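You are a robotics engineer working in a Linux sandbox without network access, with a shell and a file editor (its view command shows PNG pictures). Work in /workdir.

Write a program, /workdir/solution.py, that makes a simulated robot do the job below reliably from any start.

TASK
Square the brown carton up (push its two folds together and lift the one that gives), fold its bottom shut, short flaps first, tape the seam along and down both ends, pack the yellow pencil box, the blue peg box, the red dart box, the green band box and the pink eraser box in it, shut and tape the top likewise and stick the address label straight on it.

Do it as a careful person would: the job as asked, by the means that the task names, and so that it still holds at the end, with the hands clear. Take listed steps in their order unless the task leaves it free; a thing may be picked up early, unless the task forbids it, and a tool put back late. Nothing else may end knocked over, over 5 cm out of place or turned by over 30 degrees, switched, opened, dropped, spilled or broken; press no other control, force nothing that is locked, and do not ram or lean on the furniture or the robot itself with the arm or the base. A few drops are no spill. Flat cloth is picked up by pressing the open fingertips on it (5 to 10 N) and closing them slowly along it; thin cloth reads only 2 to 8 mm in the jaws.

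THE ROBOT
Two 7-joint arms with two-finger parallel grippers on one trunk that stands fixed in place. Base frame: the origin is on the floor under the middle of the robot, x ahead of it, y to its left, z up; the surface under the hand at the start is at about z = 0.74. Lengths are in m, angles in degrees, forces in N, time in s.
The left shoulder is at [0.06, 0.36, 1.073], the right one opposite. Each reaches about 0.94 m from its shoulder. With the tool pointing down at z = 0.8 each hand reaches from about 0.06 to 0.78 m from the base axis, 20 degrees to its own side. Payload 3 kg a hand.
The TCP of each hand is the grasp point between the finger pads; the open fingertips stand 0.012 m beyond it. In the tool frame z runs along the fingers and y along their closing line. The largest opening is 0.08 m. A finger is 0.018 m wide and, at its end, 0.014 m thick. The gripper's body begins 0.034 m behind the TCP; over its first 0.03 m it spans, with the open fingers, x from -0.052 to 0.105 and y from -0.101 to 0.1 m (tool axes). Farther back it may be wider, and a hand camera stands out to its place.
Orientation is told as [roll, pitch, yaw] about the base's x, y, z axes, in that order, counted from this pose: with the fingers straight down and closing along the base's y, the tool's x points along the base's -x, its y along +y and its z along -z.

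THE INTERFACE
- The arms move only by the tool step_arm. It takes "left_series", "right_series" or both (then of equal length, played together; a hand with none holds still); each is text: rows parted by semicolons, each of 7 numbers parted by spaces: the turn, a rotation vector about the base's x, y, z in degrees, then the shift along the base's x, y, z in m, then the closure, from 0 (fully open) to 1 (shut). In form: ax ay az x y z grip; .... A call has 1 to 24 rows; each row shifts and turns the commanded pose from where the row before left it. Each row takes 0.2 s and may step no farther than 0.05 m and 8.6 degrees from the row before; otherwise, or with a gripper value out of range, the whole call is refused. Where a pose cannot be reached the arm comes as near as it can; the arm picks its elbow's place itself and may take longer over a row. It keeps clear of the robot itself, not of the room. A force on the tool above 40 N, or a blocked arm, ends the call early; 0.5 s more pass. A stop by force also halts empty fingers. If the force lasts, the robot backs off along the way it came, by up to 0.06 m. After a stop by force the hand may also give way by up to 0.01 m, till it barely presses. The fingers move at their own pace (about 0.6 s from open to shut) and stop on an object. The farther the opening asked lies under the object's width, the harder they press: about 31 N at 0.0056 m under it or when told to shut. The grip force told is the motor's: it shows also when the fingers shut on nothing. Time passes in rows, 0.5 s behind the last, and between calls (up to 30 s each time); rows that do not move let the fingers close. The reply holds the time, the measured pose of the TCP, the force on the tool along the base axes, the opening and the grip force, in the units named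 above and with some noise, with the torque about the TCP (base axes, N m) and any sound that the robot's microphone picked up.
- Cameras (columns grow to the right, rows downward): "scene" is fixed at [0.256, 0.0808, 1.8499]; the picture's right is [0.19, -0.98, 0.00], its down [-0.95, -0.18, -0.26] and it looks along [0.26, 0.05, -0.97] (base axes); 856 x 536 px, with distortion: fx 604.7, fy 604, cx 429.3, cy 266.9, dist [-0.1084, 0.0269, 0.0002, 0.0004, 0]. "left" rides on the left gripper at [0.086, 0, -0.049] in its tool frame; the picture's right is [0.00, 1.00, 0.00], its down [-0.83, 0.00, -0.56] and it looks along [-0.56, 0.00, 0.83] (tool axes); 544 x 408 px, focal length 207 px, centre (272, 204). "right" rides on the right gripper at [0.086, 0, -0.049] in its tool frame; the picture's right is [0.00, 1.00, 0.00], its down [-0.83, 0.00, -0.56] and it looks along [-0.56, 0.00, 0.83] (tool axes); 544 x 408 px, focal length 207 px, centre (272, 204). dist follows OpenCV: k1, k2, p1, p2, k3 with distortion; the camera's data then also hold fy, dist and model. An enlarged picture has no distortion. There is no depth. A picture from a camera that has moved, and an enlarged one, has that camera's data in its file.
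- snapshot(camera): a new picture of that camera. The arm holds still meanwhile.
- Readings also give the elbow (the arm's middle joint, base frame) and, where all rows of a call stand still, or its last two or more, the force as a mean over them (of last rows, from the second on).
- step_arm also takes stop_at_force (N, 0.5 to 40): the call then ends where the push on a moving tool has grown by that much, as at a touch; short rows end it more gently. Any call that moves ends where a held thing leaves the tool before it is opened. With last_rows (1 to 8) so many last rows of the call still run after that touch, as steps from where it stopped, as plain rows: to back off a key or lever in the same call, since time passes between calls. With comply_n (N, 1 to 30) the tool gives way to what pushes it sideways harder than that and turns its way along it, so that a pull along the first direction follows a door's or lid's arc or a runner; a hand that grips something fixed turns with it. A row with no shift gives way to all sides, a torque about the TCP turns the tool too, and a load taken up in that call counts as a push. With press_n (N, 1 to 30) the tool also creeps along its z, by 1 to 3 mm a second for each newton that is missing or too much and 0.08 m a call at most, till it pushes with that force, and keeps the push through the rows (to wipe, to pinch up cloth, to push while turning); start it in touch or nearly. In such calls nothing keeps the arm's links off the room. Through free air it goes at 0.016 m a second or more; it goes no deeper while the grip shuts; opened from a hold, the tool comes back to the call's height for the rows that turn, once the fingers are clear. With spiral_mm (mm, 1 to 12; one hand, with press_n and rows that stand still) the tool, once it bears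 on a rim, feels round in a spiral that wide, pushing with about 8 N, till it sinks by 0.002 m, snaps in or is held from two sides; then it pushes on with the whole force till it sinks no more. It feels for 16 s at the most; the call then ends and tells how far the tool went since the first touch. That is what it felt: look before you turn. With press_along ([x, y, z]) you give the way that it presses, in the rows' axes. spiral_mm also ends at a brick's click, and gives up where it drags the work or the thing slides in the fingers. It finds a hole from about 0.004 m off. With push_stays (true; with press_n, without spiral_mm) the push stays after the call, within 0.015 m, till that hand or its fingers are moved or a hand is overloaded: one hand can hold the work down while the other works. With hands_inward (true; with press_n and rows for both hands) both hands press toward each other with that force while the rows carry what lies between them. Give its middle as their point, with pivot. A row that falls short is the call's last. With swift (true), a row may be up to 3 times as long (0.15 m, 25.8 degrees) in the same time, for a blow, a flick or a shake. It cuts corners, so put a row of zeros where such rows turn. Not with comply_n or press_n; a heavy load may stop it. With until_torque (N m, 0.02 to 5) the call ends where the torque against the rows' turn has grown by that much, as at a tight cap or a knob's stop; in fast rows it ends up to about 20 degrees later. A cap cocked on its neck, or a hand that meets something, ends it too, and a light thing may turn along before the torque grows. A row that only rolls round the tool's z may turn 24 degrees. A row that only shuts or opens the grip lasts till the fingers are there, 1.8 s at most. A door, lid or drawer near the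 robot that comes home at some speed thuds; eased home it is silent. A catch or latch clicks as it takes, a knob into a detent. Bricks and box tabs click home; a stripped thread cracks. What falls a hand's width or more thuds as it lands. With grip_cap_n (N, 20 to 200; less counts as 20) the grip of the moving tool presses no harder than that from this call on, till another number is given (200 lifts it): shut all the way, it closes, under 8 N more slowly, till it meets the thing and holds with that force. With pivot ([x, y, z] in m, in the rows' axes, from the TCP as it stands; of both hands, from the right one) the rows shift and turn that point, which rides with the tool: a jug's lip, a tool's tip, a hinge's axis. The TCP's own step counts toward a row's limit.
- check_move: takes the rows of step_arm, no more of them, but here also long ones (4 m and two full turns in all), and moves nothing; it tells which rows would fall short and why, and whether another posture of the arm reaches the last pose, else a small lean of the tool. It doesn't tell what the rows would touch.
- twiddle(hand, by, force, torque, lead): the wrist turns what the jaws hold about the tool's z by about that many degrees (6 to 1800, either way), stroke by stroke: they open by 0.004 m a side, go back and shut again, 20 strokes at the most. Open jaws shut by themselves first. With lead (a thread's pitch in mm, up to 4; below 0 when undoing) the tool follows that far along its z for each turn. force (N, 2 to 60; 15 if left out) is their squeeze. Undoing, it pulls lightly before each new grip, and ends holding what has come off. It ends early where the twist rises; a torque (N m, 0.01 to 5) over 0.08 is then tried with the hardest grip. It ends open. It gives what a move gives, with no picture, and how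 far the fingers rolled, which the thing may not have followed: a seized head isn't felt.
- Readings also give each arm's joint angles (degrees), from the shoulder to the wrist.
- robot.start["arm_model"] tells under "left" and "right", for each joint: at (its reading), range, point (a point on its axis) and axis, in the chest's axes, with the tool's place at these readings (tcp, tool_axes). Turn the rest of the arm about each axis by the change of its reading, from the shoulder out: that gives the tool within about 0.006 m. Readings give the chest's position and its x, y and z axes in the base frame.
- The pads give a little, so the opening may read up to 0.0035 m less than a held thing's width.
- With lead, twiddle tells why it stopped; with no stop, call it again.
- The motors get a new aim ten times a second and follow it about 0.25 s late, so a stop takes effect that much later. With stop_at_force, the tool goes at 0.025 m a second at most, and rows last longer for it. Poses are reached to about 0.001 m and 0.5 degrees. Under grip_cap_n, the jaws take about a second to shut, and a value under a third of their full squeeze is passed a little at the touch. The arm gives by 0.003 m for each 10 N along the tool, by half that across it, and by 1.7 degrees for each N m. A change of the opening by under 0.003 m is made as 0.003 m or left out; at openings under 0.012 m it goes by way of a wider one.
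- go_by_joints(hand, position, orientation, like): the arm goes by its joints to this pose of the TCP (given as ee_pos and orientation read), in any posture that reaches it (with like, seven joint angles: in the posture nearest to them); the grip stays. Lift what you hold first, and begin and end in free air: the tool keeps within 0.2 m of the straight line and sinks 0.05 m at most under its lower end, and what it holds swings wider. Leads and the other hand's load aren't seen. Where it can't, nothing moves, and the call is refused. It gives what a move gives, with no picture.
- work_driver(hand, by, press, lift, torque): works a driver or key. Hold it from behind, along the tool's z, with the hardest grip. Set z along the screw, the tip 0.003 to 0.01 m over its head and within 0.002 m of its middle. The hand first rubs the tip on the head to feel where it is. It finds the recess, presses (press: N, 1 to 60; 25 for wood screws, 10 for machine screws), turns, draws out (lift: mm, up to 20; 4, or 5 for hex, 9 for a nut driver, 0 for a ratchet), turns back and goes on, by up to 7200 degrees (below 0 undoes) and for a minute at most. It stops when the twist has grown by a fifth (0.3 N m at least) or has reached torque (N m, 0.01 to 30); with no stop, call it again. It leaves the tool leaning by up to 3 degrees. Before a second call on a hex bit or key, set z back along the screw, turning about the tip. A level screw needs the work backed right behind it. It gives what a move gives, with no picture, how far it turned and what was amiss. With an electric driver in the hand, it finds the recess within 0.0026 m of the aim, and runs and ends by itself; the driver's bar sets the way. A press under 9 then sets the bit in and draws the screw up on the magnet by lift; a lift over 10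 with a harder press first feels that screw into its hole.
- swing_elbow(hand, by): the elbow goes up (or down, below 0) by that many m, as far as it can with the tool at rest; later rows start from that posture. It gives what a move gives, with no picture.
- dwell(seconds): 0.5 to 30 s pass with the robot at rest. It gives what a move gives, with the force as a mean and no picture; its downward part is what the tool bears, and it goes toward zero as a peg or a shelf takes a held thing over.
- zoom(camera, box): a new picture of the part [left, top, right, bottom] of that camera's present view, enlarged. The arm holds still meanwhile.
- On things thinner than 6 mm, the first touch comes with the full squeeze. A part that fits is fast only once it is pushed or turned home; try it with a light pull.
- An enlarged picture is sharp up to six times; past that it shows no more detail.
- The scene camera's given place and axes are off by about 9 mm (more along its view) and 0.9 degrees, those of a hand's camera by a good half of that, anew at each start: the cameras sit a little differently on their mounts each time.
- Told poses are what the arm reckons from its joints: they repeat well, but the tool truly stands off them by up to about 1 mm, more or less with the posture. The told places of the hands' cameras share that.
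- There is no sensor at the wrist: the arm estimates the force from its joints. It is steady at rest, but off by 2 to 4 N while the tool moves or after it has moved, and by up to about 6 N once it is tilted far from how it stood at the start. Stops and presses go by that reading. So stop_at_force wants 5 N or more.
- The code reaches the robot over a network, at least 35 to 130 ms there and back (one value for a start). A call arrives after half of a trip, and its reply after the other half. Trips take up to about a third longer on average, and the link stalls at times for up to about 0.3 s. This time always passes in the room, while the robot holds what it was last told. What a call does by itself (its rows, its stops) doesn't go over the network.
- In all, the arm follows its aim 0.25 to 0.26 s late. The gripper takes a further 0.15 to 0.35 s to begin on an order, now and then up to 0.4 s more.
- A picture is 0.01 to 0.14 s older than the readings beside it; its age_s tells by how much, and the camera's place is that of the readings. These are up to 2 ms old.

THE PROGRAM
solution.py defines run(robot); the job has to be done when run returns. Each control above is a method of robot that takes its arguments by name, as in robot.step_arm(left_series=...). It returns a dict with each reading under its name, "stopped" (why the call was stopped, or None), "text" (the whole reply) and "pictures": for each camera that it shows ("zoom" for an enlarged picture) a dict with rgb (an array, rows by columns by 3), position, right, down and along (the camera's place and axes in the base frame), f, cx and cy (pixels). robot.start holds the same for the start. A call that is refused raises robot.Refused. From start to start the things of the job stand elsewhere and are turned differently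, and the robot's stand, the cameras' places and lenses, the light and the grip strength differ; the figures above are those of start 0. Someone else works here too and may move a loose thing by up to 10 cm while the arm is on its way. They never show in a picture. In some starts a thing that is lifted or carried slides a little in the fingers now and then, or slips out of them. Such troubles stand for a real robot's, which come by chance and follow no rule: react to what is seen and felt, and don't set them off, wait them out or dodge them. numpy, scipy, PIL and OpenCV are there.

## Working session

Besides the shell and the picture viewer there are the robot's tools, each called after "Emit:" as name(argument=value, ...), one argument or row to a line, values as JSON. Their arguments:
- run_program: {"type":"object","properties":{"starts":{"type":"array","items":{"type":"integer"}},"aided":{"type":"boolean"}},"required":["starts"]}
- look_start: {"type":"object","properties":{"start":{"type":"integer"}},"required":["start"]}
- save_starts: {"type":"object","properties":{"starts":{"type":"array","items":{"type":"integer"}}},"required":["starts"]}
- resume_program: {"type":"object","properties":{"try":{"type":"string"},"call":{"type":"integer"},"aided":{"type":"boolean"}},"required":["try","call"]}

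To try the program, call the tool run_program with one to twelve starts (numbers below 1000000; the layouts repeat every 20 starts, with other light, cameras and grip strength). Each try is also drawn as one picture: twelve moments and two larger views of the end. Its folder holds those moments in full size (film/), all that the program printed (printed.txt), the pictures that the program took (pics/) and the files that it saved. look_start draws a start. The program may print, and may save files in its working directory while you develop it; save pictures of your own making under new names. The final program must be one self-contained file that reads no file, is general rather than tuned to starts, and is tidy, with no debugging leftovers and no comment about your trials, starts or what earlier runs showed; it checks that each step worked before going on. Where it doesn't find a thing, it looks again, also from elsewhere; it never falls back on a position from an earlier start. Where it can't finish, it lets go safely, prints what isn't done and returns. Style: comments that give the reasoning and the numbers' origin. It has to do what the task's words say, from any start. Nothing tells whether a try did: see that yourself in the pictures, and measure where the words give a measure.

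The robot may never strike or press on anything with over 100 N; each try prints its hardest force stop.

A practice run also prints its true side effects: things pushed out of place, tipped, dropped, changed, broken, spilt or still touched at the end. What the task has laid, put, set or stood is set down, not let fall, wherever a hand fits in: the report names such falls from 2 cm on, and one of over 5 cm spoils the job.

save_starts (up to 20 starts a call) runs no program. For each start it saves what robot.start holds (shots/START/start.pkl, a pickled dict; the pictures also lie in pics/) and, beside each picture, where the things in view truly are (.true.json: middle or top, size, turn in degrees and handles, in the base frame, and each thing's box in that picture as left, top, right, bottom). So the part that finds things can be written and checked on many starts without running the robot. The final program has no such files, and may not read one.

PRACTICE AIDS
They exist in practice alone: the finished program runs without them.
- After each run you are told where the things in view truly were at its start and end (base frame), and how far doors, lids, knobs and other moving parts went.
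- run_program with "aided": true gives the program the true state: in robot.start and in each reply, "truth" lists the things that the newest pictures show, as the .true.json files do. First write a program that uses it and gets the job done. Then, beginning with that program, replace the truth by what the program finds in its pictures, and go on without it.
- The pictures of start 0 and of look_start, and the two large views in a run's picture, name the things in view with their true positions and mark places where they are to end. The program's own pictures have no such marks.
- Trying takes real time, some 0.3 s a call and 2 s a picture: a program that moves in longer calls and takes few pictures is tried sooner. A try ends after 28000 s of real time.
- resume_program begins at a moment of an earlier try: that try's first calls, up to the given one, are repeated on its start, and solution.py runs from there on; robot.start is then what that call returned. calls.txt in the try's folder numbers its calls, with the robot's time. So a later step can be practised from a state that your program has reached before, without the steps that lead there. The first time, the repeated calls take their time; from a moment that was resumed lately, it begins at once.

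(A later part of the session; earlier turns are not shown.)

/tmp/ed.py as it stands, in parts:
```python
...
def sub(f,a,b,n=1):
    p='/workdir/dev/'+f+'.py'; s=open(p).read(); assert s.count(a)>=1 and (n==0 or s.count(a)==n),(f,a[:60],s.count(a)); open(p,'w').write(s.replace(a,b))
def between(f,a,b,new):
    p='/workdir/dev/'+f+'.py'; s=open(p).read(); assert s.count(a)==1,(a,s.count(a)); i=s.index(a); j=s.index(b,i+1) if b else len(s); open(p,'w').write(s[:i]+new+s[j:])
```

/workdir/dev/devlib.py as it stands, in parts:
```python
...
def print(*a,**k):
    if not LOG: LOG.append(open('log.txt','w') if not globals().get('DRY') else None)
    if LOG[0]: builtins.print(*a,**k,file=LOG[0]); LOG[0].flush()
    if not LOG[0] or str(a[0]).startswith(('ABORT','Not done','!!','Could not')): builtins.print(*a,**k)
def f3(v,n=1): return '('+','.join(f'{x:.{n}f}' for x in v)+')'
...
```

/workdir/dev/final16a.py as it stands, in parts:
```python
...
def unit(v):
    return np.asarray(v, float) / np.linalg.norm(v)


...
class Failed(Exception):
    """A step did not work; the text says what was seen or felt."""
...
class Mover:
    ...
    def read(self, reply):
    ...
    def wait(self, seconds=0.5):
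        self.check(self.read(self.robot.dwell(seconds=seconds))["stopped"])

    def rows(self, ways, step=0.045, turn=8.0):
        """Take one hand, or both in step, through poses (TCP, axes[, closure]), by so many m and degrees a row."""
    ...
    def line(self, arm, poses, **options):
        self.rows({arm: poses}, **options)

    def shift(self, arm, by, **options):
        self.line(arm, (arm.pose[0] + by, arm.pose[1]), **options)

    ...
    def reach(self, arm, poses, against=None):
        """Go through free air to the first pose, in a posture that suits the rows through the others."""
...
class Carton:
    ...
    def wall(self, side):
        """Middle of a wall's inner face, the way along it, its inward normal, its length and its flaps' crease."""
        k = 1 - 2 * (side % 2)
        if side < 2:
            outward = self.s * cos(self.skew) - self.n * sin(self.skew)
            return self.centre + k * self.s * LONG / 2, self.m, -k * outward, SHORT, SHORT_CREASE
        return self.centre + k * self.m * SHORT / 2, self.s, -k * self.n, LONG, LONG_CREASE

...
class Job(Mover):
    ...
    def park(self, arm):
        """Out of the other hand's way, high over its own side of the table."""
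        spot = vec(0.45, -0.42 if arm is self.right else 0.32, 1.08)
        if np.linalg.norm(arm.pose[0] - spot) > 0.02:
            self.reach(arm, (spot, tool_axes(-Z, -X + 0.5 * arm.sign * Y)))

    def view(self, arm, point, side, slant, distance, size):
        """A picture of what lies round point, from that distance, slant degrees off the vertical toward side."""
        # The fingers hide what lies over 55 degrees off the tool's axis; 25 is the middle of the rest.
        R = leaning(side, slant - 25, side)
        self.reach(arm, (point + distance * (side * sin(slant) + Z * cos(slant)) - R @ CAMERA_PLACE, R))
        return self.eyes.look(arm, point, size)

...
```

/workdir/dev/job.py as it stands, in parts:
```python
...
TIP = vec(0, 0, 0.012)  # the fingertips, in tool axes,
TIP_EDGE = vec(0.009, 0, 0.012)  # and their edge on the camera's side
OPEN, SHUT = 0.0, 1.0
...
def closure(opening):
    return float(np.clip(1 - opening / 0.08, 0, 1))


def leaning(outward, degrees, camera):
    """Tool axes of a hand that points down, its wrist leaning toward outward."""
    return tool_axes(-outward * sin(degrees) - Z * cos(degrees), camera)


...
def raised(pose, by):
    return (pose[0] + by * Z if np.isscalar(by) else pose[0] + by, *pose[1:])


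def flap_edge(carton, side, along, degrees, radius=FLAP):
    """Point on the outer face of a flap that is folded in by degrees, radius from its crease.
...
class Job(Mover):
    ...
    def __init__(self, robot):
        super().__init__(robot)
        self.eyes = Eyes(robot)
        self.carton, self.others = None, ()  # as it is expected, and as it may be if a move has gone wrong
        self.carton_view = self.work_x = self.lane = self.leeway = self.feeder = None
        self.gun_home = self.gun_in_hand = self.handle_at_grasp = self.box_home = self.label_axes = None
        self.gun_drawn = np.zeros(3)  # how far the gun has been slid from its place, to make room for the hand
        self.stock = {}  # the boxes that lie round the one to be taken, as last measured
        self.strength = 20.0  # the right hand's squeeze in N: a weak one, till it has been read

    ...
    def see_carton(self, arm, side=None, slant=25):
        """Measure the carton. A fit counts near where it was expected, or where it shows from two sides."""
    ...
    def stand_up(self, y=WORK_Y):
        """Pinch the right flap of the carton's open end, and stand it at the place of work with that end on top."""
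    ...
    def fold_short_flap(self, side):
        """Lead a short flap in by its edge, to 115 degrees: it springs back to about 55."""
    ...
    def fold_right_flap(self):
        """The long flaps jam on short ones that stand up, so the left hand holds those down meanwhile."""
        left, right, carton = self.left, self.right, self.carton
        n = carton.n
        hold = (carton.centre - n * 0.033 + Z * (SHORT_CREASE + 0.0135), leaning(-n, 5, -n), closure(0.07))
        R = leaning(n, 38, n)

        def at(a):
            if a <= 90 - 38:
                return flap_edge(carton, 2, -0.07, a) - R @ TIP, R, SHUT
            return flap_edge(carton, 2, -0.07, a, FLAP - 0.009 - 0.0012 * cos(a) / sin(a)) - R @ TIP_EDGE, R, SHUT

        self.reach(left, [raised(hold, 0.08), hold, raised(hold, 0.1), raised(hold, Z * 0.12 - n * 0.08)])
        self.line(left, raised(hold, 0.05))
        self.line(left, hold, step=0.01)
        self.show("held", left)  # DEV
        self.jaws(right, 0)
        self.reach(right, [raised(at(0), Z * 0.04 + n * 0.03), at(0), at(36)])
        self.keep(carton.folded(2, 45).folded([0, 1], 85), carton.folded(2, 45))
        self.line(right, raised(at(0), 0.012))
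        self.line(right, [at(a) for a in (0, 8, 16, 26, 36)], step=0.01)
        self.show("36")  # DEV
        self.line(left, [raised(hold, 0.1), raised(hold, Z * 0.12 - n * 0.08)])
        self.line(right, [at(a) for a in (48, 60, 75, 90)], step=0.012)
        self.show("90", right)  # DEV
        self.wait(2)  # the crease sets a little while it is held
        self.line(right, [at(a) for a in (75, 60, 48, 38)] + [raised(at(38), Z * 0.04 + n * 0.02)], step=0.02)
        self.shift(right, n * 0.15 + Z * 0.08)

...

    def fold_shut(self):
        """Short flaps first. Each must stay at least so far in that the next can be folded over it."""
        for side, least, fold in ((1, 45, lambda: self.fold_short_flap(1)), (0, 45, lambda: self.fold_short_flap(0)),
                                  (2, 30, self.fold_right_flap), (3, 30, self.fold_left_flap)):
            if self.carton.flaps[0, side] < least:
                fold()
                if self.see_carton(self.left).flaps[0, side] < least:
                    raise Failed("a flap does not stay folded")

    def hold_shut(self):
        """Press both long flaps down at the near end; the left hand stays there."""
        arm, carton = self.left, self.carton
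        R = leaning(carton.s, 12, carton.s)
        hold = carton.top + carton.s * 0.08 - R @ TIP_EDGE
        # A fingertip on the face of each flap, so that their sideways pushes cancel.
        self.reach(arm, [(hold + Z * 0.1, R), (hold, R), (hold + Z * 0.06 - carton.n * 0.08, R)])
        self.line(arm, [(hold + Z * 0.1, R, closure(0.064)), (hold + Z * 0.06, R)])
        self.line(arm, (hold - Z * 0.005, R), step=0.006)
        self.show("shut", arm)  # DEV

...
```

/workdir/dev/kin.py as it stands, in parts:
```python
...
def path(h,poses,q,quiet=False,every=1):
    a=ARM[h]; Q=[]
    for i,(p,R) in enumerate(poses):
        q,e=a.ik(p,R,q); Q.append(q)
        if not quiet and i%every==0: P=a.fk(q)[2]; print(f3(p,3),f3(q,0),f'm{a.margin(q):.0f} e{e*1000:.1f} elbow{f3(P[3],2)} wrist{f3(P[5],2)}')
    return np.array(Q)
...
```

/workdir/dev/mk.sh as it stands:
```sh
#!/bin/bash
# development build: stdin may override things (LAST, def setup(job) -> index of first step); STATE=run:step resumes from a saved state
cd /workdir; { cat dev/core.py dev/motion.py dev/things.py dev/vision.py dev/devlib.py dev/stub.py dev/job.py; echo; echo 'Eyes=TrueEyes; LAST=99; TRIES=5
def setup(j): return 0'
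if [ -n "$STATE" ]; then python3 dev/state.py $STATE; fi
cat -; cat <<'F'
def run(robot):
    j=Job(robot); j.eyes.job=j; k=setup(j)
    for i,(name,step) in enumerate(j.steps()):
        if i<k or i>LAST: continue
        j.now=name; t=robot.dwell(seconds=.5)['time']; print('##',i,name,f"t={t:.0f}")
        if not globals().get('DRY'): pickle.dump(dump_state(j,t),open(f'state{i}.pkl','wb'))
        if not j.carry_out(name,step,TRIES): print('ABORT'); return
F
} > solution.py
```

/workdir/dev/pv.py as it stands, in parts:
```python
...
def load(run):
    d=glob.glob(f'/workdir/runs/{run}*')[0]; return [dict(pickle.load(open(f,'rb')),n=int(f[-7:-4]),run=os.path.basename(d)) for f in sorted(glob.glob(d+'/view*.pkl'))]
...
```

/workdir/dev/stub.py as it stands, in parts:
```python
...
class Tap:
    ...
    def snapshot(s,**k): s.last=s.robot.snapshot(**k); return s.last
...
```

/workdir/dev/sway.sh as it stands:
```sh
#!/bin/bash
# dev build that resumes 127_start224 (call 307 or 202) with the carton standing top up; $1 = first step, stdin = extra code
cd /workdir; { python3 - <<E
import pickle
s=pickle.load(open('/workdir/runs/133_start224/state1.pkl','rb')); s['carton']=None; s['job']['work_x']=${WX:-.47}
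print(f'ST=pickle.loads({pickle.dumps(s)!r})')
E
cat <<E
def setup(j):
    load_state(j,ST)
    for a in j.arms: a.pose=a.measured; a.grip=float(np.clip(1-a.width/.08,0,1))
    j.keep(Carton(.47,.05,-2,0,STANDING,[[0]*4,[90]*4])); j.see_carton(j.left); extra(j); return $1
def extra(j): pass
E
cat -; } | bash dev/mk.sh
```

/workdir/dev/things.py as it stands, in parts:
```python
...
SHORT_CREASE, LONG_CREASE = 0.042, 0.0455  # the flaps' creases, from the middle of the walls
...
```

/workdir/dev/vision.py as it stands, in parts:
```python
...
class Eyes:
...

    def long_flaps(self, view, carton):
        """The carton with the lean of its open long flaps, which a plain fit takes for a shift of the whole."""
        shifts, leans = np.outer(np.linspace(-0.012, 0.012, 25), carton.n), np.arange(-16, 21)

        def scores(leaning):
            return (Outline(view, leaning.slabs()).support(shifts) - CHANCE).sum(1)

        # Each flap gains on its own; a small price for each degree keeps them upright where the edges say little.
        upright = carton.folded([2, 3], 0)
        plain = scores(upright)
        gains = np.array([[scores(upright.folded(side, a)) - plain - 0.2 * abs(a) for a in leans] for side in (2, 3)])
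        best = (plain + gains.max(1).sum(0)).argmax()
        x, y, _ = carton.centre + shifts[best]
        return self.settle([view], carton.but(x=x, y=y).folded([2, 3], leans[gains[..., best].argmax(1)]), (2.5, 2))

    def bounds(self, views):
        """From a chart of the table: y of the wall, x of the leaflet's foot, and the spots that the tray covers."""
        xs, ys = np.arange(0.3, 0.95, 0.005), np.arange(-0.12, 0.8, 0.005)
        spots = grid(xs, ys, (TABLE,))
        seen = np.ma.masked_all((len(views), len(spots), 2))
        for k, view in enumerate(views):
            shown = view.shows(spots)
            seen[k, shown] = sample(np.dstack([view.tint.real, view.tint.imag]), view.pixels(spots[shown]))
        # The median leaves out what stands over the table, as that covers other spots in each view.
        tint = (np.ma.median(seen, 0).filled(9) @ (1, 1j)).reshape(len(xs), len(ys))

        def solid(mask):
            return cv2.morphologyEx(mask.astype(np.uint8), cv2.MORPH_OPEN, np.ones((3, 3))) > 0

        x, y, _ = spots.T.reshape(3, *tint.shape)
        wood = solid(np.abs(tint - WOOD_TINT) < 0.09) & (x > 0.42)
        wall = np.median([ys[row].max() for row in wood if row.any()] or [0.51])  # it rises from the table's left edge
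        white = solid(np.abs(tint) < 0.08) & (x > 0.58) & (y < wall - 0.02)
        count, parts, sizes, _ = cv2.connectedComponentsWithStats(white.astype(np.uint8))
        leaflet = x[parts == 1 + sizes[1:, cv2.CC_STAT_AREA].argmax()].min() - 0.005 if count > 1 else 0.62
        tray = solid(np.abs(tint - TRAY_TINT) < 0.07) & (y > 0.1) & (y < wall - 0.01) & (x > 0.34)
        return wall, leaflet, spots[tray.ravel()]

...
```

```bash
cd /workdir; python3 - <<'E'
exec(open('/workdir/dev/ed.py').read())
s=open('/workdir/dev/vision.py').read(); a=s.index('    def long_flaps('); b=s.index('    def bounds(self, views):'); open('/workdir/dev/vision.py','w').write(s[:a]+s[b:])
sub('job','''        hold = (carton.centre - n * 0.033 + Z * (SHORT_CREASE + 0.0135), leaning(-n, 5, -n), closure(0.07))
''','''        # At 55 degrees their edges are 0.09 m apart: only wide open do the fingertips come down well on both.
        hold = (carton.centre - n * 0.033 + Z * (SHORT_CREASE + 0.0135), leaning(-n, 5, -n), OPEN)
''')
between('job','''    def fold_shut(self):''','''    def hold_shut(self):''','''    def bend_out(self):
        """Lead the long flap that leans in the more outward by its edge; it springs back by some 12 degrees."""
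        arm, carton = self.left, self.carton
        side, R = 2 + carton.flaps[0, 2:].argmax(), leaning(carton.s, 12, carton.s)
        arc = [(flap_edge(carton, side, 0, a) - R @ TIP_EDGE, R, SHUT) for a in (4, -5, -15, -5)]
        self.reach(arm, [raised(arc[0], 0.05)] + arc)
        self.line(arm, [raised(arc[0], 0.012)] + arc + [raised(arc[-1], 0.04)], step=0.012)
        self.see_carton(arm)

    def fold_shut(self):
        """Short flaps first. Each must stay at least so far in that the next can be folded over it."""
        if self.flap_in_work is not None and self.carton.flaps[0, 2] < 8:
            self.stand_up()  # a flap that has jammed has shoved the carton, maybe toward the table's edge
            # The top's long flaps have borne the carton. One that is bent in by 3 degrees bars the short ones.
            if self.flap_in_work < 2 and self.carton.flaps[1].min() > 80:
                self.bend_out()
        for side, least, fold in ((1, 45, lambda: self.fold_short_flap(1)), (0, 45, lambda: self.fold_short_flap(0)),
                                  (2, 30, self.fold_right_flap), (3, 30, self.fold_left_flap)):
            if self.carton.flaps[0, side] < least:
                self.flap_in_work = side
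                fold()
                if self.see_carton(self.left).flaps[0, side] < least:
                    raise Failed("a flap does not stay folded")
        self.flap_in_work = None

''')
sub('job','''        self.carton_view = self.work_x = self.lane = self.leeway = self.feeder = None''','''        self.carton_view = self.work_x = self.lane = self.leeway = self.feeder = self.flap_in_work = None''')
E
cat dev/ed.py; grep -n "def fold_shut" -B12 -A22 dev/job.py | head -60; cat dev/lg.sh
bash dev/sway.sh 12 <<'E'
LAST=12
E
```

```text
import re
def sub(f,a,b,n=1):
    p='/workdir/dev/'+f+'.py'; s=open(p).read(); assert s.count(a)>=1 and (n==0 or s.count(a)==n),(f,a[:60],s.count(a)); open(p,'w').write(s.replace(a,b))
def between(f,a,b,new):
    p='/workdir/dev/'+f+'.py'; s=open(p).read(); assert s.count(a)==1,(a,s.count(a)); i=s.index(a); j=s.index(b,i+1) if b else len(s); open(p,'w').write(s[:i]+new+s[j:])
389-        self.line(arm, [at(a) for a in (75, 60, 48, 38)] + [raised(at(38), 0.02)], step=0.02)
390-        self.shift(arm, Z * 0.05)
391-
392-    def bend_out(self):
393-        """Lead the long flap that leans in the more outward by its edge; it springs back by some 12 degrees."""
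394-        arm, carton = self.left, self.carton
395-        side, R = 2 + carton.flaps[0, 2:].argmax(), leaning(carton.s, 12, carton.s)
396-        arc = [(flap_edge(carton, side, 0, a) - R @ TIP_EDGE, R, SHUT) for a in (4, -5, -15, -5)]
397-        self.reach(arm, [raised(arc[0], 0.05)] + arc)
398-        self.line(arm, [raised(arc[0], 0.012)] + arc + [raised(arc[-1], 0.04)], step=0.012)
399-        self.see_carton(arm)
400-
401:    def fold_shut(self):
402-        """Short flaps first. Each must stay at least so far in that the next can be folded over it."""
403-        if self.flap_in_work is not None and self.carton.flaps[0, 2] < 8:
404-            self.stand_up()  # a flap that has jammed has shoved the carton, maybe toward the table's edge
405-            # The top's long flaps have borne the carton. One that is bent in by 3 degrees bars the short ones.
406-            if self.flap_in_work < 2 and self.carton.flaps[1].min() > 80:
407-                self.bend_out()
408-        for side, least, fold in ((1, 45, lambda: self.fold_short_flap(1)), (0, 45, lambda: self.fold_short_flap(0)),
409-                                  (2, 30, self.fold_right_flap), (3, 30, self.fold_left_flap)):
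410-            if self.carton.flaps[0, side] < least:
411-                self.flap_in_work = side
412-                fold()
413-                if self.see_carton(self.left).flaps[0, side] < least:
414-                    raise Failed("a flap does not stay folded")
415-        self.flap_in_work = None
416-
417-    def hold_shut(self):
418-        """Press both long flaps down at the near end; the left hand stays there."""
419-        arm, carton = self.left, self.carton
420-        R = leaning(carton.s, 12, carton.s)
421-        hold = carton.top + carton.s * 0.08 - R @ TIP_EDGE
422-        # A fingertip on the face of each flap, so that their sideways pushes cancel.
423-        self.reach(arm, [(hold + Z * 0.1, R), (hold, R), (hold + Z * 0.06 - carton.n * 0.08, R)])
#!/bin/bash
# lg.sh RUN_startK 'from pattern' N : N lines of the log from the first match on
grep -v '!way' /workdir/runs/$1/log.txt | awk -v p="$2" 'f||$0~p{f=1;print}' | head -n ${3:-30} | cut -c1-${4:-165}
```

Emit:
resume_program(
  try="127_start224",
  call=307,
  aided=true,
)

```text
start 224: the program ran to its end; ended at 855 s after 127 calls; force stops 5, the hardest at 51 N; side effects: none; picture: runs/135_start224/film.png
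truly, at the start (base frame, m): brown carton middle [0.434, 0.097, 0.742], turned -90.0 degrees; yellow pencil box middle [0.47, 0.457, 0.754], turned 65.0 degrees; brown carton inside top [0.394, 0.097, 0.813], turned -90.0 degrees; blue peg box middle [0.546, 0.419, 0.76], turned 65.0 degrees; red dart box middle [0.624, 0.386, 0.755], turned 65.0 degrees; green band box middle [0.548, 0.541, 0.761], turned 65.0 degrees; pink eraser box middle [0.638, 0.499, 0.757], turned 65.0 degrees; address label middle [0.487, -0.437, 0.815], turned -61.0 degrees; brown carton back top flap middle [0.515, -0.043, 0.751], turned to 0.0 degrees (shut 90.0, open 0.0); brown carton back wall middle [0.434, -0.043, 0.751], turned to 178.0 degrees (shut 90.0, open 0.0); brown carton back bottom flap middle [0.352, -0.043, 0.751], turned to 0.0 degrees (shut 90.0, open 0.0); red tape gun middle [0.502, -0.217, 0.769], turned -3.0 degrees; brown carton front top flap middle [0.515, 0.097, 0.742], turned to 0.0 degrees (shut 90.0, open 0.0); grey stock tray middle [0.567, 0.464, 0.746], turned 65.0 degrees; brown carton left top flap middle [0.511, 0.127, 0.748], turned to 0.0 degrees (shut 90.0, open 0.0); brown carton left wall middle [0.434, 0.127, 0.748], turned to 2.0 degrees (shut 90.0, open 0.0)
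truly, at the end (base frame, m): brown carton middle [0.425, 0.124, 0.787], turned -3.0 degrees; yellow pencil box middle [0.47, 0.055, 0.757], turned 88.0 degrees; brown carton inside top [0.422, 0.052, 0.748], turned -3.0 degrees; blue peg box middle [0.422, 0.052, 0.76], turned 87.0 degrees; red dart box middle [0.377, 0.056, 0.758], turned 86.0 degrees; green band box middle [0.468, 0.052, 0.784], turned -93.0 degrees; pink eraser box middle [0.38, 0.056, 0.782], turned 87.0 degrees; address label middle [0.487, -0.437, 0.815], turned -61.0 degrees; brown carton front top flap middle [0.425, 0.121, 0.869], turned to 4.2 degrees (shut 90.0, open 0.0); label feeder middle [0.51, -0.424, 0.777], turned -61.0 degrees; brown carton right top flap middle [0.523, 0.048, 0.865], turned to 1.2 degrees (shut 90.0, open 0.0); brown carton left top flap middle [0.321, 0.056, 0.865], turned to 1.1 degrees (shut 90.0, open 0.0); red tape gun middle [0.502, -0.217, 0.769], turned -3.0 degrees; grey stock tray middle [0.567, 0.464, 0.746], turned 65.0 degrees; brown carton back top flap middle [0.419, -0.022, 0.869], turned to -3.6 degrees (shut 90.0, open 0.0); brown carton right wall middle [0.524, 0.047, 0.788], turned to 89.6 degrees (shut 90.0, open 0.0)
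truly, parts that move: brown carton back top flap turns from 90 (shut) to 0 (open) degrees: 0 at the start, -3.6 to 0 on the way, -3.6 at the end; brown carton back wall turns from 90 (shut) to 0 (open) degrees: 178 at the start, 90.4 to 178 on the way, 90.4 at the end; brown carton back bottom flap turns from 90 (shut) to 0 (open) degrees: 0 at the start, 0 to 89.9 on the way, 89.9 at the end; brown carton front top flap turns from 90 (shut) to 0 (open) degrees: 0 at the start, 0 to 7 on the way, 4.2 at the end; brown carton left top flap turns from 90 (shut) to 0 (open) degrees: 0 at the start, 0 to 1.2 on the way, 1.1 at the end; brown carton left wall turns from 90 (shut) to 0 (open) degrees: 2 at the start, 2 to 89.6 on the way, 89.6 at the end; brown carton right top flap turns from 90 (shut) to 0 (open) degrees: -0 at the start, -1.4 to 2.7 on the way, 1.2 at the end; brown carton right wall turns from 90 (shut) to 0 (open) degrees: 89.6 at the start, 89.6 to 89.6 on the way, 89.6 at the end
Could not fold the top shut: the arm was stopped: stopped in row 10 (left hand): the force on the tool passed its limit at 48 N (the readings are from after the stop); the commanded pose is now the measured one
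Could not fold the top shut: the arm was stopped: stopped in row 10 (left hand): the force on the tool passed its limit at 47 N (the readings are from after the stop); the commanded pose is now the measured one
Could not fold the top shut: the arm was stopped: stopped in row 10 (left hand): the force on the tool passed its limit at 44 N (the readings are from after the stop); the commanded pose is now the measured one
Could not fold the top shut: the arm was stopped: stopped in row 10 (left hand): the force on the tool passed its limit at 51 N (the readings are from after the stop); the commanded pose is now the measured one
Could not fold the top shut: the arm was stopped: stopped in row 10 (left hand): the force on the tool passed its limit at 50 N (the readings are from after the stop); the commanded pose is now the measured one
ABORT
```

```bash
cd /workdir; grep -v '!way' runs/135_start224/log.txt | cut -c1-150; python3 - <<'E'
import sys; sys.path.insert(0,'/workdir/dev')
from pv import load
for v in load('135_start224'):
    T=v['truth']; print(v['n'],v['caller'],{k:t['now'] for k,t in T.items() if 'top flap' in k})
E
```

```text
   standing (0.469,0.048) d(-1,-2) yaw -4.5 skew -0.3 (2,0,-1,2) q0.64 err (-1.3,-2.5) -0.5 0.1 (1,0,2,-5)
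## 12 fold the top shut t=620
Could not fold the top shut: the arm was stopped: stopped in row 10 (left hand): the force on the tool passed its limit at 48 N (the readings are from
[] |L (537,57,913) e(0.0,0.0,0.0) F(2.9,-2.1,3.6) w2.7 |R (450,-420,1080) e(-0.1,-0.1,0.0) F(-0.4,-0.5,0.3) w55.9
   q (28,15,5,125,-2,38,-60) (-5,-28,-3,145,-2,62,19)
    {'front t': 7.0, 'back t': -3.5} [[0.428, 0.123, 0.787], -4.0, 90]
   standing (0.420,0.048) d(-49,-0) yaw -5.0 skew -0.8 (2,-1,-2,3) q0.68 err (-0.8,-3.0) -1.3 -0.4 
   standing (0.421,0.049) d(-48,0) yaw -4.4 skew 1.0 (2,-1,-4,5) q0.75 err (-0.2,-2.3) -0.7 1.4 
[pinch] |L (459,-26,895) e(-0.4,-0.1,0.2) F(-0.9,-1.0,3.3) w3.0
[stood] |L (510,-23,895) e(-0.6,0.3,0.4) F(-1.5,-1.5,2.9) w3.0
   standing (0.470,0.049) d(0,-1) yaw -2.9 skew -0.3 (2,-1,-4,6) q0.68 err (-0.9,-1.9) -0.1 0.2 
   standing (0.471,0.051) d(1,1) yaw -3.4 skew -0.4 (2,-0,-3,4) q0.65 err (0.0,-1.3) -0.6 0.1 
Could not fold the top shut: the arm was stopped: stopped in row 10 (left hand): the force on the tool passed its limit at 47 N (the readings are from
[] |L (537,61,912) e(0.0,0.0,0.0) F(0.1,-1.4,6.1) w0.0 |R (450,-420,1080) e(-0.1,-0.1,0.0) F(-0.5,-0.3,0.3) w71.8
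   q (30,15,2,126,-1,38,-60) (-5,-28,-3,145,-2,62,19)
    {'front t': 4.2, 'back t': -3.5} [[0.425, 0.124, 0.787], -3.0, 90]
   standing (0.419,0.050) d(-52,-1) yaw -2.6 skew -0.4 (2,2,-2,3) q0.69 err (-1.3,-1.3) -0.1 -0.3 
   standing (0.419,0.050) d(-52,-1) yaw -2.9 skew 0.7 (1,2,-2,3) q0.76 err (-0.8,-1.9) -0.4 0.8 
[pinch] |L (459,-24,895) e(-0.6,0.2,0.0) F(-0.8,-0.8,2.1) w3.0
[stood] |L (511,-25,895) e(-0.2,-1.0,0.3) F(-3.6,-1.2,1.9) w3.0
   standing (0.470,0.048) d(0,-2) yaw -2.9 skew -0.1 (2,2,-1,3) q0.69 err (-0.8,-1.7) -0.1 0.4 
   standing (0.471,0.050) d(0,1) yaw -2.8 skew -0.1 (2,2,-2,3) q0.69 err (-0.7,-1.7) -0.2 0.1 
Could not fold the top shut: the arm was stopped: stopped in row 10 (left hand): the force on the tool passed its limit at 44 N (the readings are from
[] |L (538,60,912) e(0.0,0.0,0.0) F(-1.1,0.4,4.2) w0.0 |R (450,-420,1080) e(-0.2,-0.2,-0.1) F(-1.7,-0.1,0.8) w79.8
   q (31,15,1,125,-1,38,-60) (-5,-28,-3,145,-2,62,19)
    {'front t': 4.2, 'back t': -3.6} [[0.435, 0.123, 0.788], -2.0, 90]
   standing (0.423,0.049) d(-47,-0) yaw -2.6 skew -0.1 (2,1,-2,3) q0.69 err (-0.9,-2.0) -0.1 0.0 
   standing (0.422,0.049) d(-48,-1) yaw -2.6 skew -0.3 (3,1,-2,3) q0.77 err (-1.9,-2.1) -0.1 -0.2 
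[pinch] |L (464,-24,894) e(-0.0,0.2,-0.5) F(-1.7,-1.6,1.6) w3.0
[stood] |L (511,-24,894) e(-0.6,0.0,-0.3) F(-2.8,-0.4,1.6) w3.0
   standing (0.470,0.050) d(0,-0) yaw -3.3 skew -0.2 (2,2,-1,3) q0.69 err (-1.3,-1.5) 0.1 0.5 
   standing (0.471,0.051) d(1,1) yaw -3.4 skew -0.2 (2,2,-1,3) q0.69 err (-0.8,-1.6) -0.1 0.3 
Could not fold the top shut: the arm was stopped: stopped in row 10 (left hand): the force on the tool passed its limit at 51 N (the readings are from
[] |L (538,61,913) e(0.0,0.0,0.0) F(-0.2,-2.0,1.4) w0.0 |R (450,-420,1080) e(-0.2,-0.2,-0.1) F(-1.1,-0.4,-0.1) w79.8
   q (30,14,2,126,-1,38,-60) (-5,-28,-3,145,-2,62,19)
    {'front t': 4.2, 'back t': -3.6} [[0.435, 0.125, 0.788], -3.0, 90]
   standing (0.424,0.051) d(-46,1) yaw -3.2 skew -0.2 (2,-1,-2,3) q0.70 err (-0.8,-1.2) -0.2 0.4 
   standing (0.425,0.050) d(-46,-1) yaw -3.4 skew 0.8 (1,-1,-2,2) q0.76 err (0.1,-2.4) -0.3 1.4 
[pinch] |L (465,-24,895) e(0.1,-0.4,0.1) F(-2.2,-0.3,2.1) w3.0
[stood] |L (511,-24,895) e(0.5,-0.7,-0.0) F(-1.4,-1.5,1.9) w3.0
   standing (0.469,0.049) d(-1,-1) yaw -2.9 skew -0.1 (2,-1,-1,3) q0.67 err (-0.8,-1.7) -0.2 0.3 
   standing (0.470,0.050) d(0,2) yaw -2.8 skew -0.2 (2,-1,-2,3) q0.67 err (-1.2,-1.4) -0.2 -0.0 
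Could not fold the top shut: the arm was stopped: stopped in row 10 (left hand): the force on the tool passed its limit at 50 N (the readings are from
[] |L (533,60,913) e(0.0,0.0,0.0) F(1.0,-1.2,4.5) w0.0 |R (450,-420,1080) e(-0.2,-0.2,-0.1) F(-1.4,0.1,-0.2) w79.8
   q (31,14,2,126,-0,38,-60) (-5,-28,-3,145,-2,62,19)
    {'front t': 4.2, 'back t': -3.6} [[0.425, 0.124, 0.787], -3.0, 90]
ABORT
9 see_carton {'front top flap': 7.0, 'back top flap': -3.5, 'left top flap': 1.2, 'right top flap': -0.0}
10 see_carton {'right top flap': 1.3, 'front top flap': 7.0, 'back top flap': -3.5, 'left top flap': 1.2}
11 see_carton {'right top flap': 1.3, 'front top flap': 7.0, 'back top flap': -3.5, 'left top flap': 1.2}
12 see_carton {'front top flap': 7.0, 'back top flap': -3.5, 'left top flap': 1.2, 'right top flap': 1.3}
13 see_carton {'front top flap': 4.2, 'back top flap': -3.5, 'left top flap': 1.2, 'right top flap': 1.3}
14 see_carton {'right top flap': 1.5, 'front top flap': 4.2, 'back top flap': -3.5, 'left top flap': 1.2}
15 see_carton {'right top flap': 1.5, 'front top flap': 4.2, 'back top flap': -3.5, 'left top flap': 1.2}
16 see_carton {'front top flap': 4.2, 'back top flap': -3.5, 'left top flap': 1.2, 'right top flap': 1.5}
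17 see_carton {'front top flap': 4.2, 'back top flap': -3.6, 'left top flap': 1.2, 'right top flap': 1.5}
18 see_carton {'front top flap': 4.2, 'right top flap': 1.3, 'back top flap': -3.6, 'left top flap': 1.2}
19 see_carton {'right top flap': 1.3, 'front top flap': 4.2, 'back top flap': -3.6, 'left top flap': 1.2}
20 see_carton {'front top flap': 4.2, 'back top flap': -3.5, 'left top flap': 1.1, 'right top flap': 1.3}
21 see_carton {'front top flap': 4.2, 'back top flap': -3.6, 'left top flap': 1.1, 'right top flap': 1.3}
22 see_carton {'front top flap': 4.2, 'right top flap': 1.3, 'back top flap': -3.6, 'left top flap': 1.1}
23 see_carton {'right top flap': 1.3, 'front top flap': 4.2, 'back top flap': -3.6, 'left top flap': 1.1}
24 see_carton {'front top flap': 4.2, 'back top flap': -3.5, 'left top flap': 1.1, 'right top flap': 1.3}
25 see_carton {'front top flap': 4.2, 'back top flap': -3.6, 'left top flap': 1.1, 'right top flap': 1.3}
```

```bash
cd /workdir; cat > /tmp/x1.py <<'E'
def tr(j,tag):
    T={}
    for cam in('left','right'): T.update({t['name'].replace('brown carton ',''):t for t in j.robot.snapshot(camera=cam).get('truth',[])})
    g=lambda k,f:T.get(k,{}).get(f)
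    print('!!',tag,'F',f3(j.left.force),f3(j.right.force),'front',g('front top flap','now'),g('front top flap','pivot'),'back',g('back top flap','now'),g('back top flap','pivot'),'tilt',g('brown carton','tilt'))
E
{ cat /tmp/x1.py; cat <<'E'
def extra(j):
    arm,carton=j.left,j.carton
    j.view(j.right,carton.centre,unit(carton.n+carton.s),50,.4,.4)
    side, R = 3, leaning(carton.s, 12, carton.s)
    at=lambda a:(flap_edge(carton, side, 0, a) - R @ TIP_EDGE, R, SHUT)
    j.reach(arm,[raised(at(4),.05),at(4),at(-25)]); j.line(arm,raised(at(4),.012))
    for a in (4,-5,-15,-22,-30,-15,-5):
        j.line(arm,at(a),step=.012); j.wait(); tr(j,a)
    j.shift(arm,Z*.04); j.wait(); tr(j,'off')
E
} | bash dev/sway.sh 99
```

```text
(no output)
```

Emit:
resume_program(
  try="127_start224",
  call=307,
  aided=true,
)

```text
start 224: the program ran to its end; ended at 642 s after 39 calls; force stops 0; side effects: none; picture: runs/136_start224/film.png
truly, at the start (base frame, m): brown carton middle [0.434, 0.097, 0.742], turned -90.0 degrees; yellow pencil box middle [0.47, 0.457, 0.754], turned 65.0 degrees; brown carton inside top [0.394, 0.097, 0.813], turned -90.0 degrees; blue peg box middle [0.546, 0.419, 0.76], turned 65.0 degrees; red dart box middle [0.624, 0.386, 0.755], turned 65.0 degrees; green band box middle [0.548, 0.541, 0.761], turned 65.0 degrees; pink eraser box middle [0.638, 0.499, 0.757], turned 65.0 degrees; address label middle [0.487, -0.437, 0.815], turned -61.0 degrees; brown carton back top flap middle [0.515, -0.043, 0.751], turned to 0.0 degrees (shut 90.0, open 0.0); brown carton back wall middle [0.434, -0.043, 0.751], turned to 178.0 degrees (shut 90.0, open 0.0); brown carton back bottom flap middle [0.352, -0.043, 0.751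], turned to 0.0 degrees (shut 90.0, open 0.0); red tape gun middle [0.502, -0.217, 0.769], turned -3.0 degrees; brown carton front top flap middle [0.515, 0.097, 0.742], turned to 0.0 degrees (shut 90.0, open 0.0); grey stock tray middle [0.567, 0.464, 0.746], turned 65.0 degrees; brown carton left top flap middle [0.511, 0.127, 0.748], turned to 0.0 degrees (shut 90.0, open 0.0); brown carton left wall middle [0.434, 0.127, 0.748], turned to 2.0 degrees (shut 90.0, open 0.0)
truly, at the end (base frame, m): brown carton middle [0.475, 0.124, 0.788], turned -4.0 degrees; yellow pencil box middle [0.514, 0.048, 0.757], turned 86.0 degrees; brown carton inside top [0.471, 0.053, 0.748], turned -4.0 degrees; blue peg box middle [0.465, 0.049, 0.76], turned 86.0 degrees; red dart box middle [0.42, 0.053, 0.758], turned 86.0 degrees; green band box middle [0.511, 0.045, 0.784], turned -94.0 degrees; pink eraser box middle [0.422, 0.052, 0.782], turned 87.0 degrees; address label middle [0.487, -0.437, 0.815], turned -61.0 degrees; brown carton front top flap middle [0.475, 0.121, 0.869], turned to 4.1 degrees (shut 90.0, open 0.0); brown carton right top flap middle [0.572, 0.045, 0.865], turned to -0.0 degrees (shut 90.0, open 0.0); brown carton left top flap middle [0.37, 0.058, 0.865], turned to 1.2 degrees (shut 90.0, open 0.0); brown carton back top flap middle [0.466, -0.022, 0.869], turned to -3.6 degrees (shut 90.0, open 0.0); brown carton right wall middle [0.572, 0.045, 0.788], turned to 89.6 degrees (shut 90.0, open 0.0); brown carton left wall middle [0.369, 0.059, 0.788], turned to 89.6 degrees (shut 90.0, open 0.0); brown carton front bottom flap middle [0.473, 0.089, 0.742], turned to 89.9 degrees (shut 90.0, open 0.0); brown carton back wall middle [0.466,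 -0.019, 0.787], turned to 90.4 degrees (shut 90.0, open 0.0)
truly, parts that move: brown carton back top flap turns from 90 (shut) to 0 (open) degrees: 0 at the start, -3.6 to 0 on the way, -3.6 at the end; brown carton back wall turns from 90 (shut) to 0 (open) degrees: 178 at the start, 90.4 to 178 on the way, 90.4 at the end; brown carton back bottom flap turns from 90 (shut) to 0 (open) degrees: 0 at the start, 0 to 0 on the way, 0 at the end; brown carton front top flap turns from 90 (shut) to 0 (open) degrees: 0 at the start, 0 to 9.2 on the way, 4.1 at the end; brown carton left top flap turns from 90 (shut) to 0 (open) degrees: 0 at the start, 0 to 1.2 on the way, 1.2 at the end; brown carton left wall turns from 90 (shut) to 0 (open) degrees: 2 at the start, 2 to 89.6 on the way, 89.6 at the end; brown carton right top flap turns from 90 (shut) to 0 (open) degrees: -0 at the start, -0 to -0 on the way, -0 at the end; brown carton right wall turns from 90 (shut) to 0 (open) degrees: 89.6 at the start, 89.6 to 89.6 on the way, 89.6 at the end
!! 4 F (-1.2,0.0,6.0) (-2.1,-0.3,0.6) front 7.9 [0.475, 0.123, 0.833] back -3.5 [0.466, -0.02, 0.834] tilt 90
!! -5 F (-0.9,-4.0,9.2) (-2.0,-0.5,0.6) front 4.1 [0.475, 0.126, 0.833] back -3.5 [0.466, -0.017, 0.838] tilt 88
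!! -15 F (-3.1,-1.4,13.1) (-1.9,-0.5,0.7) front 4.1 [0.476, 0.132, 0.832] back -3.5 [0.467, -0.01, 0.847] tilt 84
!! -22 F (-6.4,-0.3,18.9) (-2.0,-0.5,0.7) front 4.1 [0.476, 0.137, 0.832] back -3.5 [0.467, -0.005, 0.853] tilt 81
!! -30 F (-4.2,2.4,24.1) (-2.0,-0.4,0.5) front 9.2 [0.477, 0.145, 0.83] back -3.5 [0.468, 0.006, 0.864] tilt 76
!! -15 F (-2.3,0.9,14.3) (-2.0,-0.5,0.7) front 6.2 [0.476, 0.134, 0.832] back -3.5 [0.467, -0.008, 0.85] tilt 83
!! -5 F (-0.9,-2.1,10.6) (-1.7,-0.2,0.4) front 4.2 [0.476, 0.126, 0.833] back -3.6 [0.467, -0.017, 0.838] tilt 88
!! off F (-1.2,-3.3,0.4) (-2.2,0.3,1.0) front 4.1 [0.475, 0.124, 0.834] back -3.6 [0.466, -0.02, 0.833] tilt 90
```

```bash
cd /workdir; { cat /tmp/x1.py; cat <<'E'
def extra(j):
    carton=j.carton; print('!!',carton.flaps[0])
    def at(arm,a):
        outward=arm.sign*carton.n; R=leaning(outward,10,outward)
        return flap_edge(carton, 2 if arm is j.right else 3, 0, a) - R @ TIP, R, SHUT
    print('!! sign',j.left.sign,j.right.sign)
    st={j.right:carton.flaps[0,2],j.left:carton.flaps[0,3]}
    for arm in j.arms: j.reach(arm,[raised(at(arm,st[arm]),.05),at(arm,0),at(arm,-20)])
    j.rows({arm:raised(at(arm,st[arm]),.012) for arm in j.arms})
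    j.rows({arm:at(arm,st[arm]) for arm in j.arms},step=.012); j.wait(); tr(j,'on')
    for a in (-9,-18,-9,-4):
        j.rows({arm:at(arm,a) for arm in j.arms},step=.012); j.wait(); tr(j,a)
    j.rows({arm:raised(at(arm,-4),.05) for arm in j.arms}); j.wait(); tr(j,'off')
    j.park(j.right); j.see_carton(j.left); print('!!',j.carton.flaps[0])
LAST=12
E
} | bash dev/sway.sh 12
```

```text
(no output)
```

Emit:
resume_program(
  try="127_start224",
  call=307,
  aided=true,
)

```text
start 224: the program ran to its end; ended at 710 s after 69 calls; force stops 0; side effects: none; picture: runs/137_start224/film.png
truly, at the start (base frame, m): brown carton middle [0.434, 0.097, 0.742], turned -90.0 degrees; yellow pencil box middle [0.47, 0.457, 0.754], turned 65.0 degrees; brown carton inside top [0.394, 0.097, 0.813], turned -90.0 degrees; blue peg box middle [0.546, 0.419, 0.76], turned 65.0 degrees; red dart box middle [0.624, 0.386, 0.755], turned 65.0 degrees; green band box middle [0.548, 0.541, 0.761], turned 65.0 degrees; pink eraser box middle [0.638, 0.499, 0.757], turned 65.0 degrees; address label middle [0.487, -0.437, 0.815], turned -61.0 degrees; brown carton back top flap middle [0.515, -0.043, 0.751], turned to 0.0 degrees (shut 90.0, open 0.0); brown carton back wall middle [0.434, -0.043, 0.751], turned to 178.0 degrees (shut 90.0, open 0.0); brown carton back bottom flap middle [0.352, -0.043, 0.751], turned to 0.0 degrees (shut 90.0, open 0.0); red tape gun middle [0.502, -0.217, 0.769], turned -3.0 degrees; brown carton front top flap middle [0.515, 0.097, 0.742], turned to 0.0 degrees (shut 90.0, open 0.0); grey stock tray middle [0.567, 0.464, 0.746], turned 65.0 degrees; brown carton left top flap middle [0.511, 0.127, 0.748],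 turned to 0.0 degrees (shut 90.0, open 0.0); brown carton left wall middle [0.434, 0.127, 0.748], turned to 2.0 degrees (shut 90.0, open 0.0)
truly, at the end (base frame, m): brown carton middle [0.481, 0.121, 0.788], turned -5.0 degrees; yellow pencil box middle [0.519, 0.044, 0.757], turned 85.0 degrees; blue peg box middle [0.47, 0.046, 0.76], turned 85.0 degrees; green band box middle [0.517, 0.042, 0.784], turned -95.0 degrees; pink eraser box middle [0.427, 0.05, 0.782], turned 86.0 degrees; address label middle [0.487, -0.437, 0.815], turned -61.0 degrees; brown carton front top flap middle [0.479, 0.096, 0.858], turned to 45.7 degrees (shut 90.0, open 0.0); brown carton back top flap middle [0.472, 0.003, 0.858], turned to 44.9 degrees (shut 90.0, open 0.0); brown carton left top flap middle [0.41, 0.055, 0.831], turned to 86.6 degrees (shut 90.0, open 0.0); brown carton right top flap middle [0.542, 0.044, 0.831], turned to 86.5 degrees (shut 90.0, open 0.0); red tape gun middle [0.502, -0.217, 0.769], turned -3.0 degrees; brown carton back wall middle [0.47, -0.022, 0.787], turned to 90.4 degrees (shut 90.0, open 0.0); brown carton left wall middle [0.374, 0.058, 0.787], turned to 89.6 degrees (shut 90.0, open 0.0); brown carton right wall middle [0.577, 0.041, 0.787], turned to 89.6 degrees (shut 90.0, open 0.0); brown carton left bottom flap middle [0.41, 0.055, 0.745], turned to 89.7 degrees (shut 90.0, open 0.0); brown carton right bottom flap middle [0.542, 0.044, 0.745], turned to 89.7 degrees (shut 90.0, open 0.0)
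truly, parts that move: brown carton back top flap turns from 90 (shut) to 0 (open) degrees: 0 at the start, -19.5 to 86.4 on the way, 44.9 at the end; brown carton back wall turns from 90 (shut) to 0 (open) degrees: 178 at the start, 90.4 to 178 on the way, 90.4 at the end; brown carton back bottom flap turns from 90 (shut) to 0 (open) degrees: 0 at the start, 0 to 90 on the way, 89.9 at the end; brown carton front top flap turns from 90 (shut) to 0 (open) degrees: 0 at the start, -9 to 86.5 on the way, 45.7 at the end; brown carton left top flap turns from 90 (shut) to 0 (open) degrees: 0 at the start, 0 to 108.8 on the way, 86.6 at the end; brown carton left wall turns from 90 (shut) to 0 (open) degrees: 2 at the start, 2 to 89.6 on the way, 89.6 at the end; brown carton right top flap turns from 90 (shut) to 0 (open) degrees: -0 at the start, -0 to 108 on the way, 86.5 at the end; brown carton right wall turns from 90 (shut) to 0 (open) degrees: 89.6 at the start, 89.6 to 89.6 on the way, 89.6 at the end
!! [ 1.3424 -0.0741 -0.4757  0.483 ]
!! sign -1 1
!! on F (0.2,-2.4,6.1) (-1.6,-1.0,8.6) front 7.0 [0.475, 0.123, 0.833] back -3.0 [0.466, -0.021, 0.833] tilt 90
!! -9 F (-3.2,-3.8,10.8) (0.5,1.1,8.2) front -0.3 [0.475, 0.123, 0.833] back -11.1 [0.466, -0.021, 0.833] tilt 90
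!! -18 F (-3.6,-1.4,14.6) (-1.3,2.3,11.9) front -9.0 [0.475, 0.123, 0.833] back -19.5 [0.466, -0.021, 0.833] tilt 90
!! -9 F (-1.3,-1.4,9.8) (0.6,-1.0,7.2) front -1.5 [0.475, 0.123, 0.833] back -11.3 [0.466, -0.021, 0.833] tilt 90
!! -4 F (0.0,1.7,8.8) (-1.8,-2.2,9.5) front 2.9 [0.475, 0.123, 0.833] back -6.5 [0.466, -0.021, 0.833] tilt 90
!! off F (1.0,-0.6,0.0) (-0.7,-1.1,0.4) front 1.4 [0.475, 0.123, 0.833] back -6.6 [0.466, -0.021, 0.833] tilt 90
!! [ 2.2498  0.3071 -1.5397  0.0795]
```

```bash
cd /workdir; python3 - <<'E'
exec(open('/workdir/dev/ed.py').read())
between('job','''    def bend_out(self):''','''        for side, least, fold in ((1, 45''','''    def spread_long_flaps(self):
        """Lead both long flaps outward by their edges; they keep about a third of the bend. One hand would tip the carton."""
        carton = self.carton

        def at(arm, a):
            R = leaning(arm.sign * carton.n, 10, arm.sign * carton.n)
            return flap_edge(carton, 2 if arm is self.right else 3, 0, a) - R @ TIP, R, SHUT

        for arm in self.arms:
            self.reach(arm, [raised(at(arm, 0), 0.05), at(arm, 0), at(arm, -20)])
        self.rows({arm: raised(at(arm, 0), 0.012) for arm in self.arms})
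        self.rows({arm: [at(arm, a) for a in (0, -10, -20, -10)] + [raised(at(arm, -10), 0.05)] for arm in self.arms}, step=0.008)
        self.park(self.right)
        self.see_carton(self.left)

    def fold_shut(self):
        """Short flaps first. Each must stay at least so far in that the next can be folded over it."""
        if self.flap_in_work is not None and self.carton.flaps[0, 2] < 8:
            self.stand_up()  # a flap that jams shoves the carton along, maybe toward the table's edge
            # The top's long flaps have borne the carton. One that is bent in by 3 degrees bars the short ones.
            if self.flap_in_work < 2 and self.carton.flaps[1].min() > 80:
                self.spread_long_flaps()
''')
E
bash dev/sway.sh 12 </dev/null
```

```text
(no output)
```

Emit:
resume_program(
  try="127_start224",
  call=307,
  aided=true,
)

```text
start 224: the program ran to its end; ended at 947 s after 180 calls; force stops 1, the hardest at 46 N; side effects: none; picture: runs/138_start224/film.png
truly, at the start (base frame, m): brown carton middle [0.434, 0.097, 0.742], turned -90.0 degrees; yellow pencil box middle [0.47, 0.457, 0.754], turned 65.0 degrees; brown carton inside top [0.394, 0.097, 0.813], turned -90.0 degrees; blue peg box middle [0.546, 0.419, 0.76], turned 65.0 degrees; red dart box middle [0.624, 0.386, 0.755], turned 65.0 degrees; green band box middle [0.548, 0.541, 0.761], turned 65.0 degrees; pink eraser box middle [0.638, 0.499, 0.757], turned 65.0 degrees; address label middle [0.487, -0.437, 0.815], turned -61.0 degrees; brown carton back top flap middle [0.515, -0.043, 0.751], turned to 0.0 degrees (shut 90.0, open 0.0); brown carton back wall middle [0.434, -0.043, 0.751], turned to 178.0 degrees (shut 90.0,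 open 0.0); brown carton back bottom flap middle [0.352, -0.043, 0.751], turned to 0.0 degrees (shut 90.0, open 0.0); red tape gun middle [0.502, -0.217, 0.769], turned -3.0 degrees; brown carton front top flap middle [0.515, 0.097, 0.742], turned to 0.0 degrees (shut 90.0, open 0.0); grey stock tray middle [0.567, 0.464, 0.746], turned 65.0 degrees; brown carton left top flap middle [0.511, 0.127, 0.748], turned to 0.0 degrees (shut 90.0, open 0.0); brown carton left wall middle [0.434, 0.127, 0.748], turned to 2.0 degrees (shut 90.0, open 0.0)
truly, at the end (base frame, m): brown carton middle [0.469, 0.119, 0.787], turned -2.0 degrees; yellow pencil box middle [0.51, 0.046, 0.757], turned 87.0 degrees; brown carton inside top [0.466, 0.048, 0.748], turned -2.0 degrees; blue peg box middle [0.462, 0.045, 0.759], turned 88.0 degrees; red dart box middle [0.417, 0.048, 0.758], turned 87.0 degrees; green band box middle [0.508, 0.043, 0.784], turned -93.0 degrees; pink eraser box middle [0.419, 0.047, 0.782], turned 89.0 degrees; address label middle [0.467, 0.027, 0.836], turned -92.0 degrees; label feeder middle [0.51, -0.424, 0.777], turned -61.0 degrees; brown carton front top flap middle [0.467, 0.084, 0.833], turned to 90.0 degrees (shut 90.0, open 0.0); brown carton left top flap middle [0.4, 0.05, 0.829], turned to 89.7 degrees (shut 90.0, open 0.0); red tape gun middle [0.502, -0.216, 0.769], turned -3.0 degrees; brown carton right top flap middle [0.533, 0.045, 0.829], turned to 89.7 degrees (shut 90.0, open 0.0); grey stock tray middle [0.567, 0.464, 0.746], turned 65.0 degrees; brown carton back top flap middle [0.465, 0.011, 0.833], turned to 89.9 degrees (shut 90.0, open 0.0); brown carton left wall middle [0.365, 0.051, 0.787], turned to 89.6 degrees (shut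 90.0, open 0.0)
truly, parts that move: brown carton back top flap turns from 90 (shut) to 0 (open) degrees: 0 at the start, -5.6 to 90 on the way, 89.9 at the end; brown carton back wall turns from 90 (shut) to 0 (open) degrees: 178 at the start, 90.4 to 178 on the way, 90.4 at the end; brown carton back bottom flap turns from 90 (shut) to 0 (open) degrees: 0 at the start, 0 to 90 on the way, 90 at the end; brown carton front top flap turns from 90 (shut) to 0 (open) degrees: 0 at the start, -1.5 to 90 on the way, 90 at the end; brown carton left top flap turns from 90 (shut) to 0 (open) degrees: 0 at the start, 0 to 108.2 on the way, 89.7 at the end; brown carton left wall turns from 90 (shut) to 0 (open) degrees: 2 at the start, 2 to 89.6 on the way, 89.6 at the end; brown carton right top flap turns from 90 (shut) to 0 (open) degrees: -0 at the start, -0.9 to 107.3 on the way, 89.7 at the end; brown carton right wall turns from 90 (shut) to 0 (open) degrees: 89.6 at the start, 89.6 to 89.6 on the way, 89.6 at the end
Could not fold the top shut: the arm was stopped: stopped in row 10 (left hand): the force on the tool passed its limit at 46 N (the readings are from after the stop); the commanded pose is now the measured one
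```

```bash
cd /workdir; sed 's/\[\[0\]\*4,\[90\]\*4\]/[[55,55,0,0],[0]*4]/; s/Carton(.47,.05,-2,0/Carton(.47,.068,-6,3/' dev/sway.sh > dev/sway2.sh; bash dev/sway2.sh 99 <<'E'
def extra(j):
    left=j.left
    for op,err in ((.08,.002),(.07,.002),(.08,-.005),(.08,.005),(.07,-.005),(.07,.005),(.08,-.008),(.08,.008)):
        carton=j.see_carton(left); n=carton.n
        hold=(carton.centre+carton.s*err-n*0.033+Z*(SHORT_CREASE+0.0135),leaning(-n,5,-n),closure(op))
        j.reach(left,[raised(hold,.08),hold,raised(hold,.1)]); j.line(left,raised(hold,.05)); j.line(left,hold,step=.01); j.wait()
        T={}
        for cam in('left','scene'): T.update({t['name'].replace('brown carton ',''):t for t in j.robot.snapshot(camera=cam).get('truth',[])})
        c=T.get('brown carton',{}).get('centre'); 
        print('!!',op,err,'before',f3(carton.flaps[0,:2],0),'held',[T.get(k+' bottom flap',{}).get('now') for k in('right','left')],'moved',c and f'{(np.array(c)-carton.wall(3)[0])@carton.s*1e3:.0f}',f3(left.force))
        j.line(left,raised(hold,.1))
E
```

```text
(no output)
```

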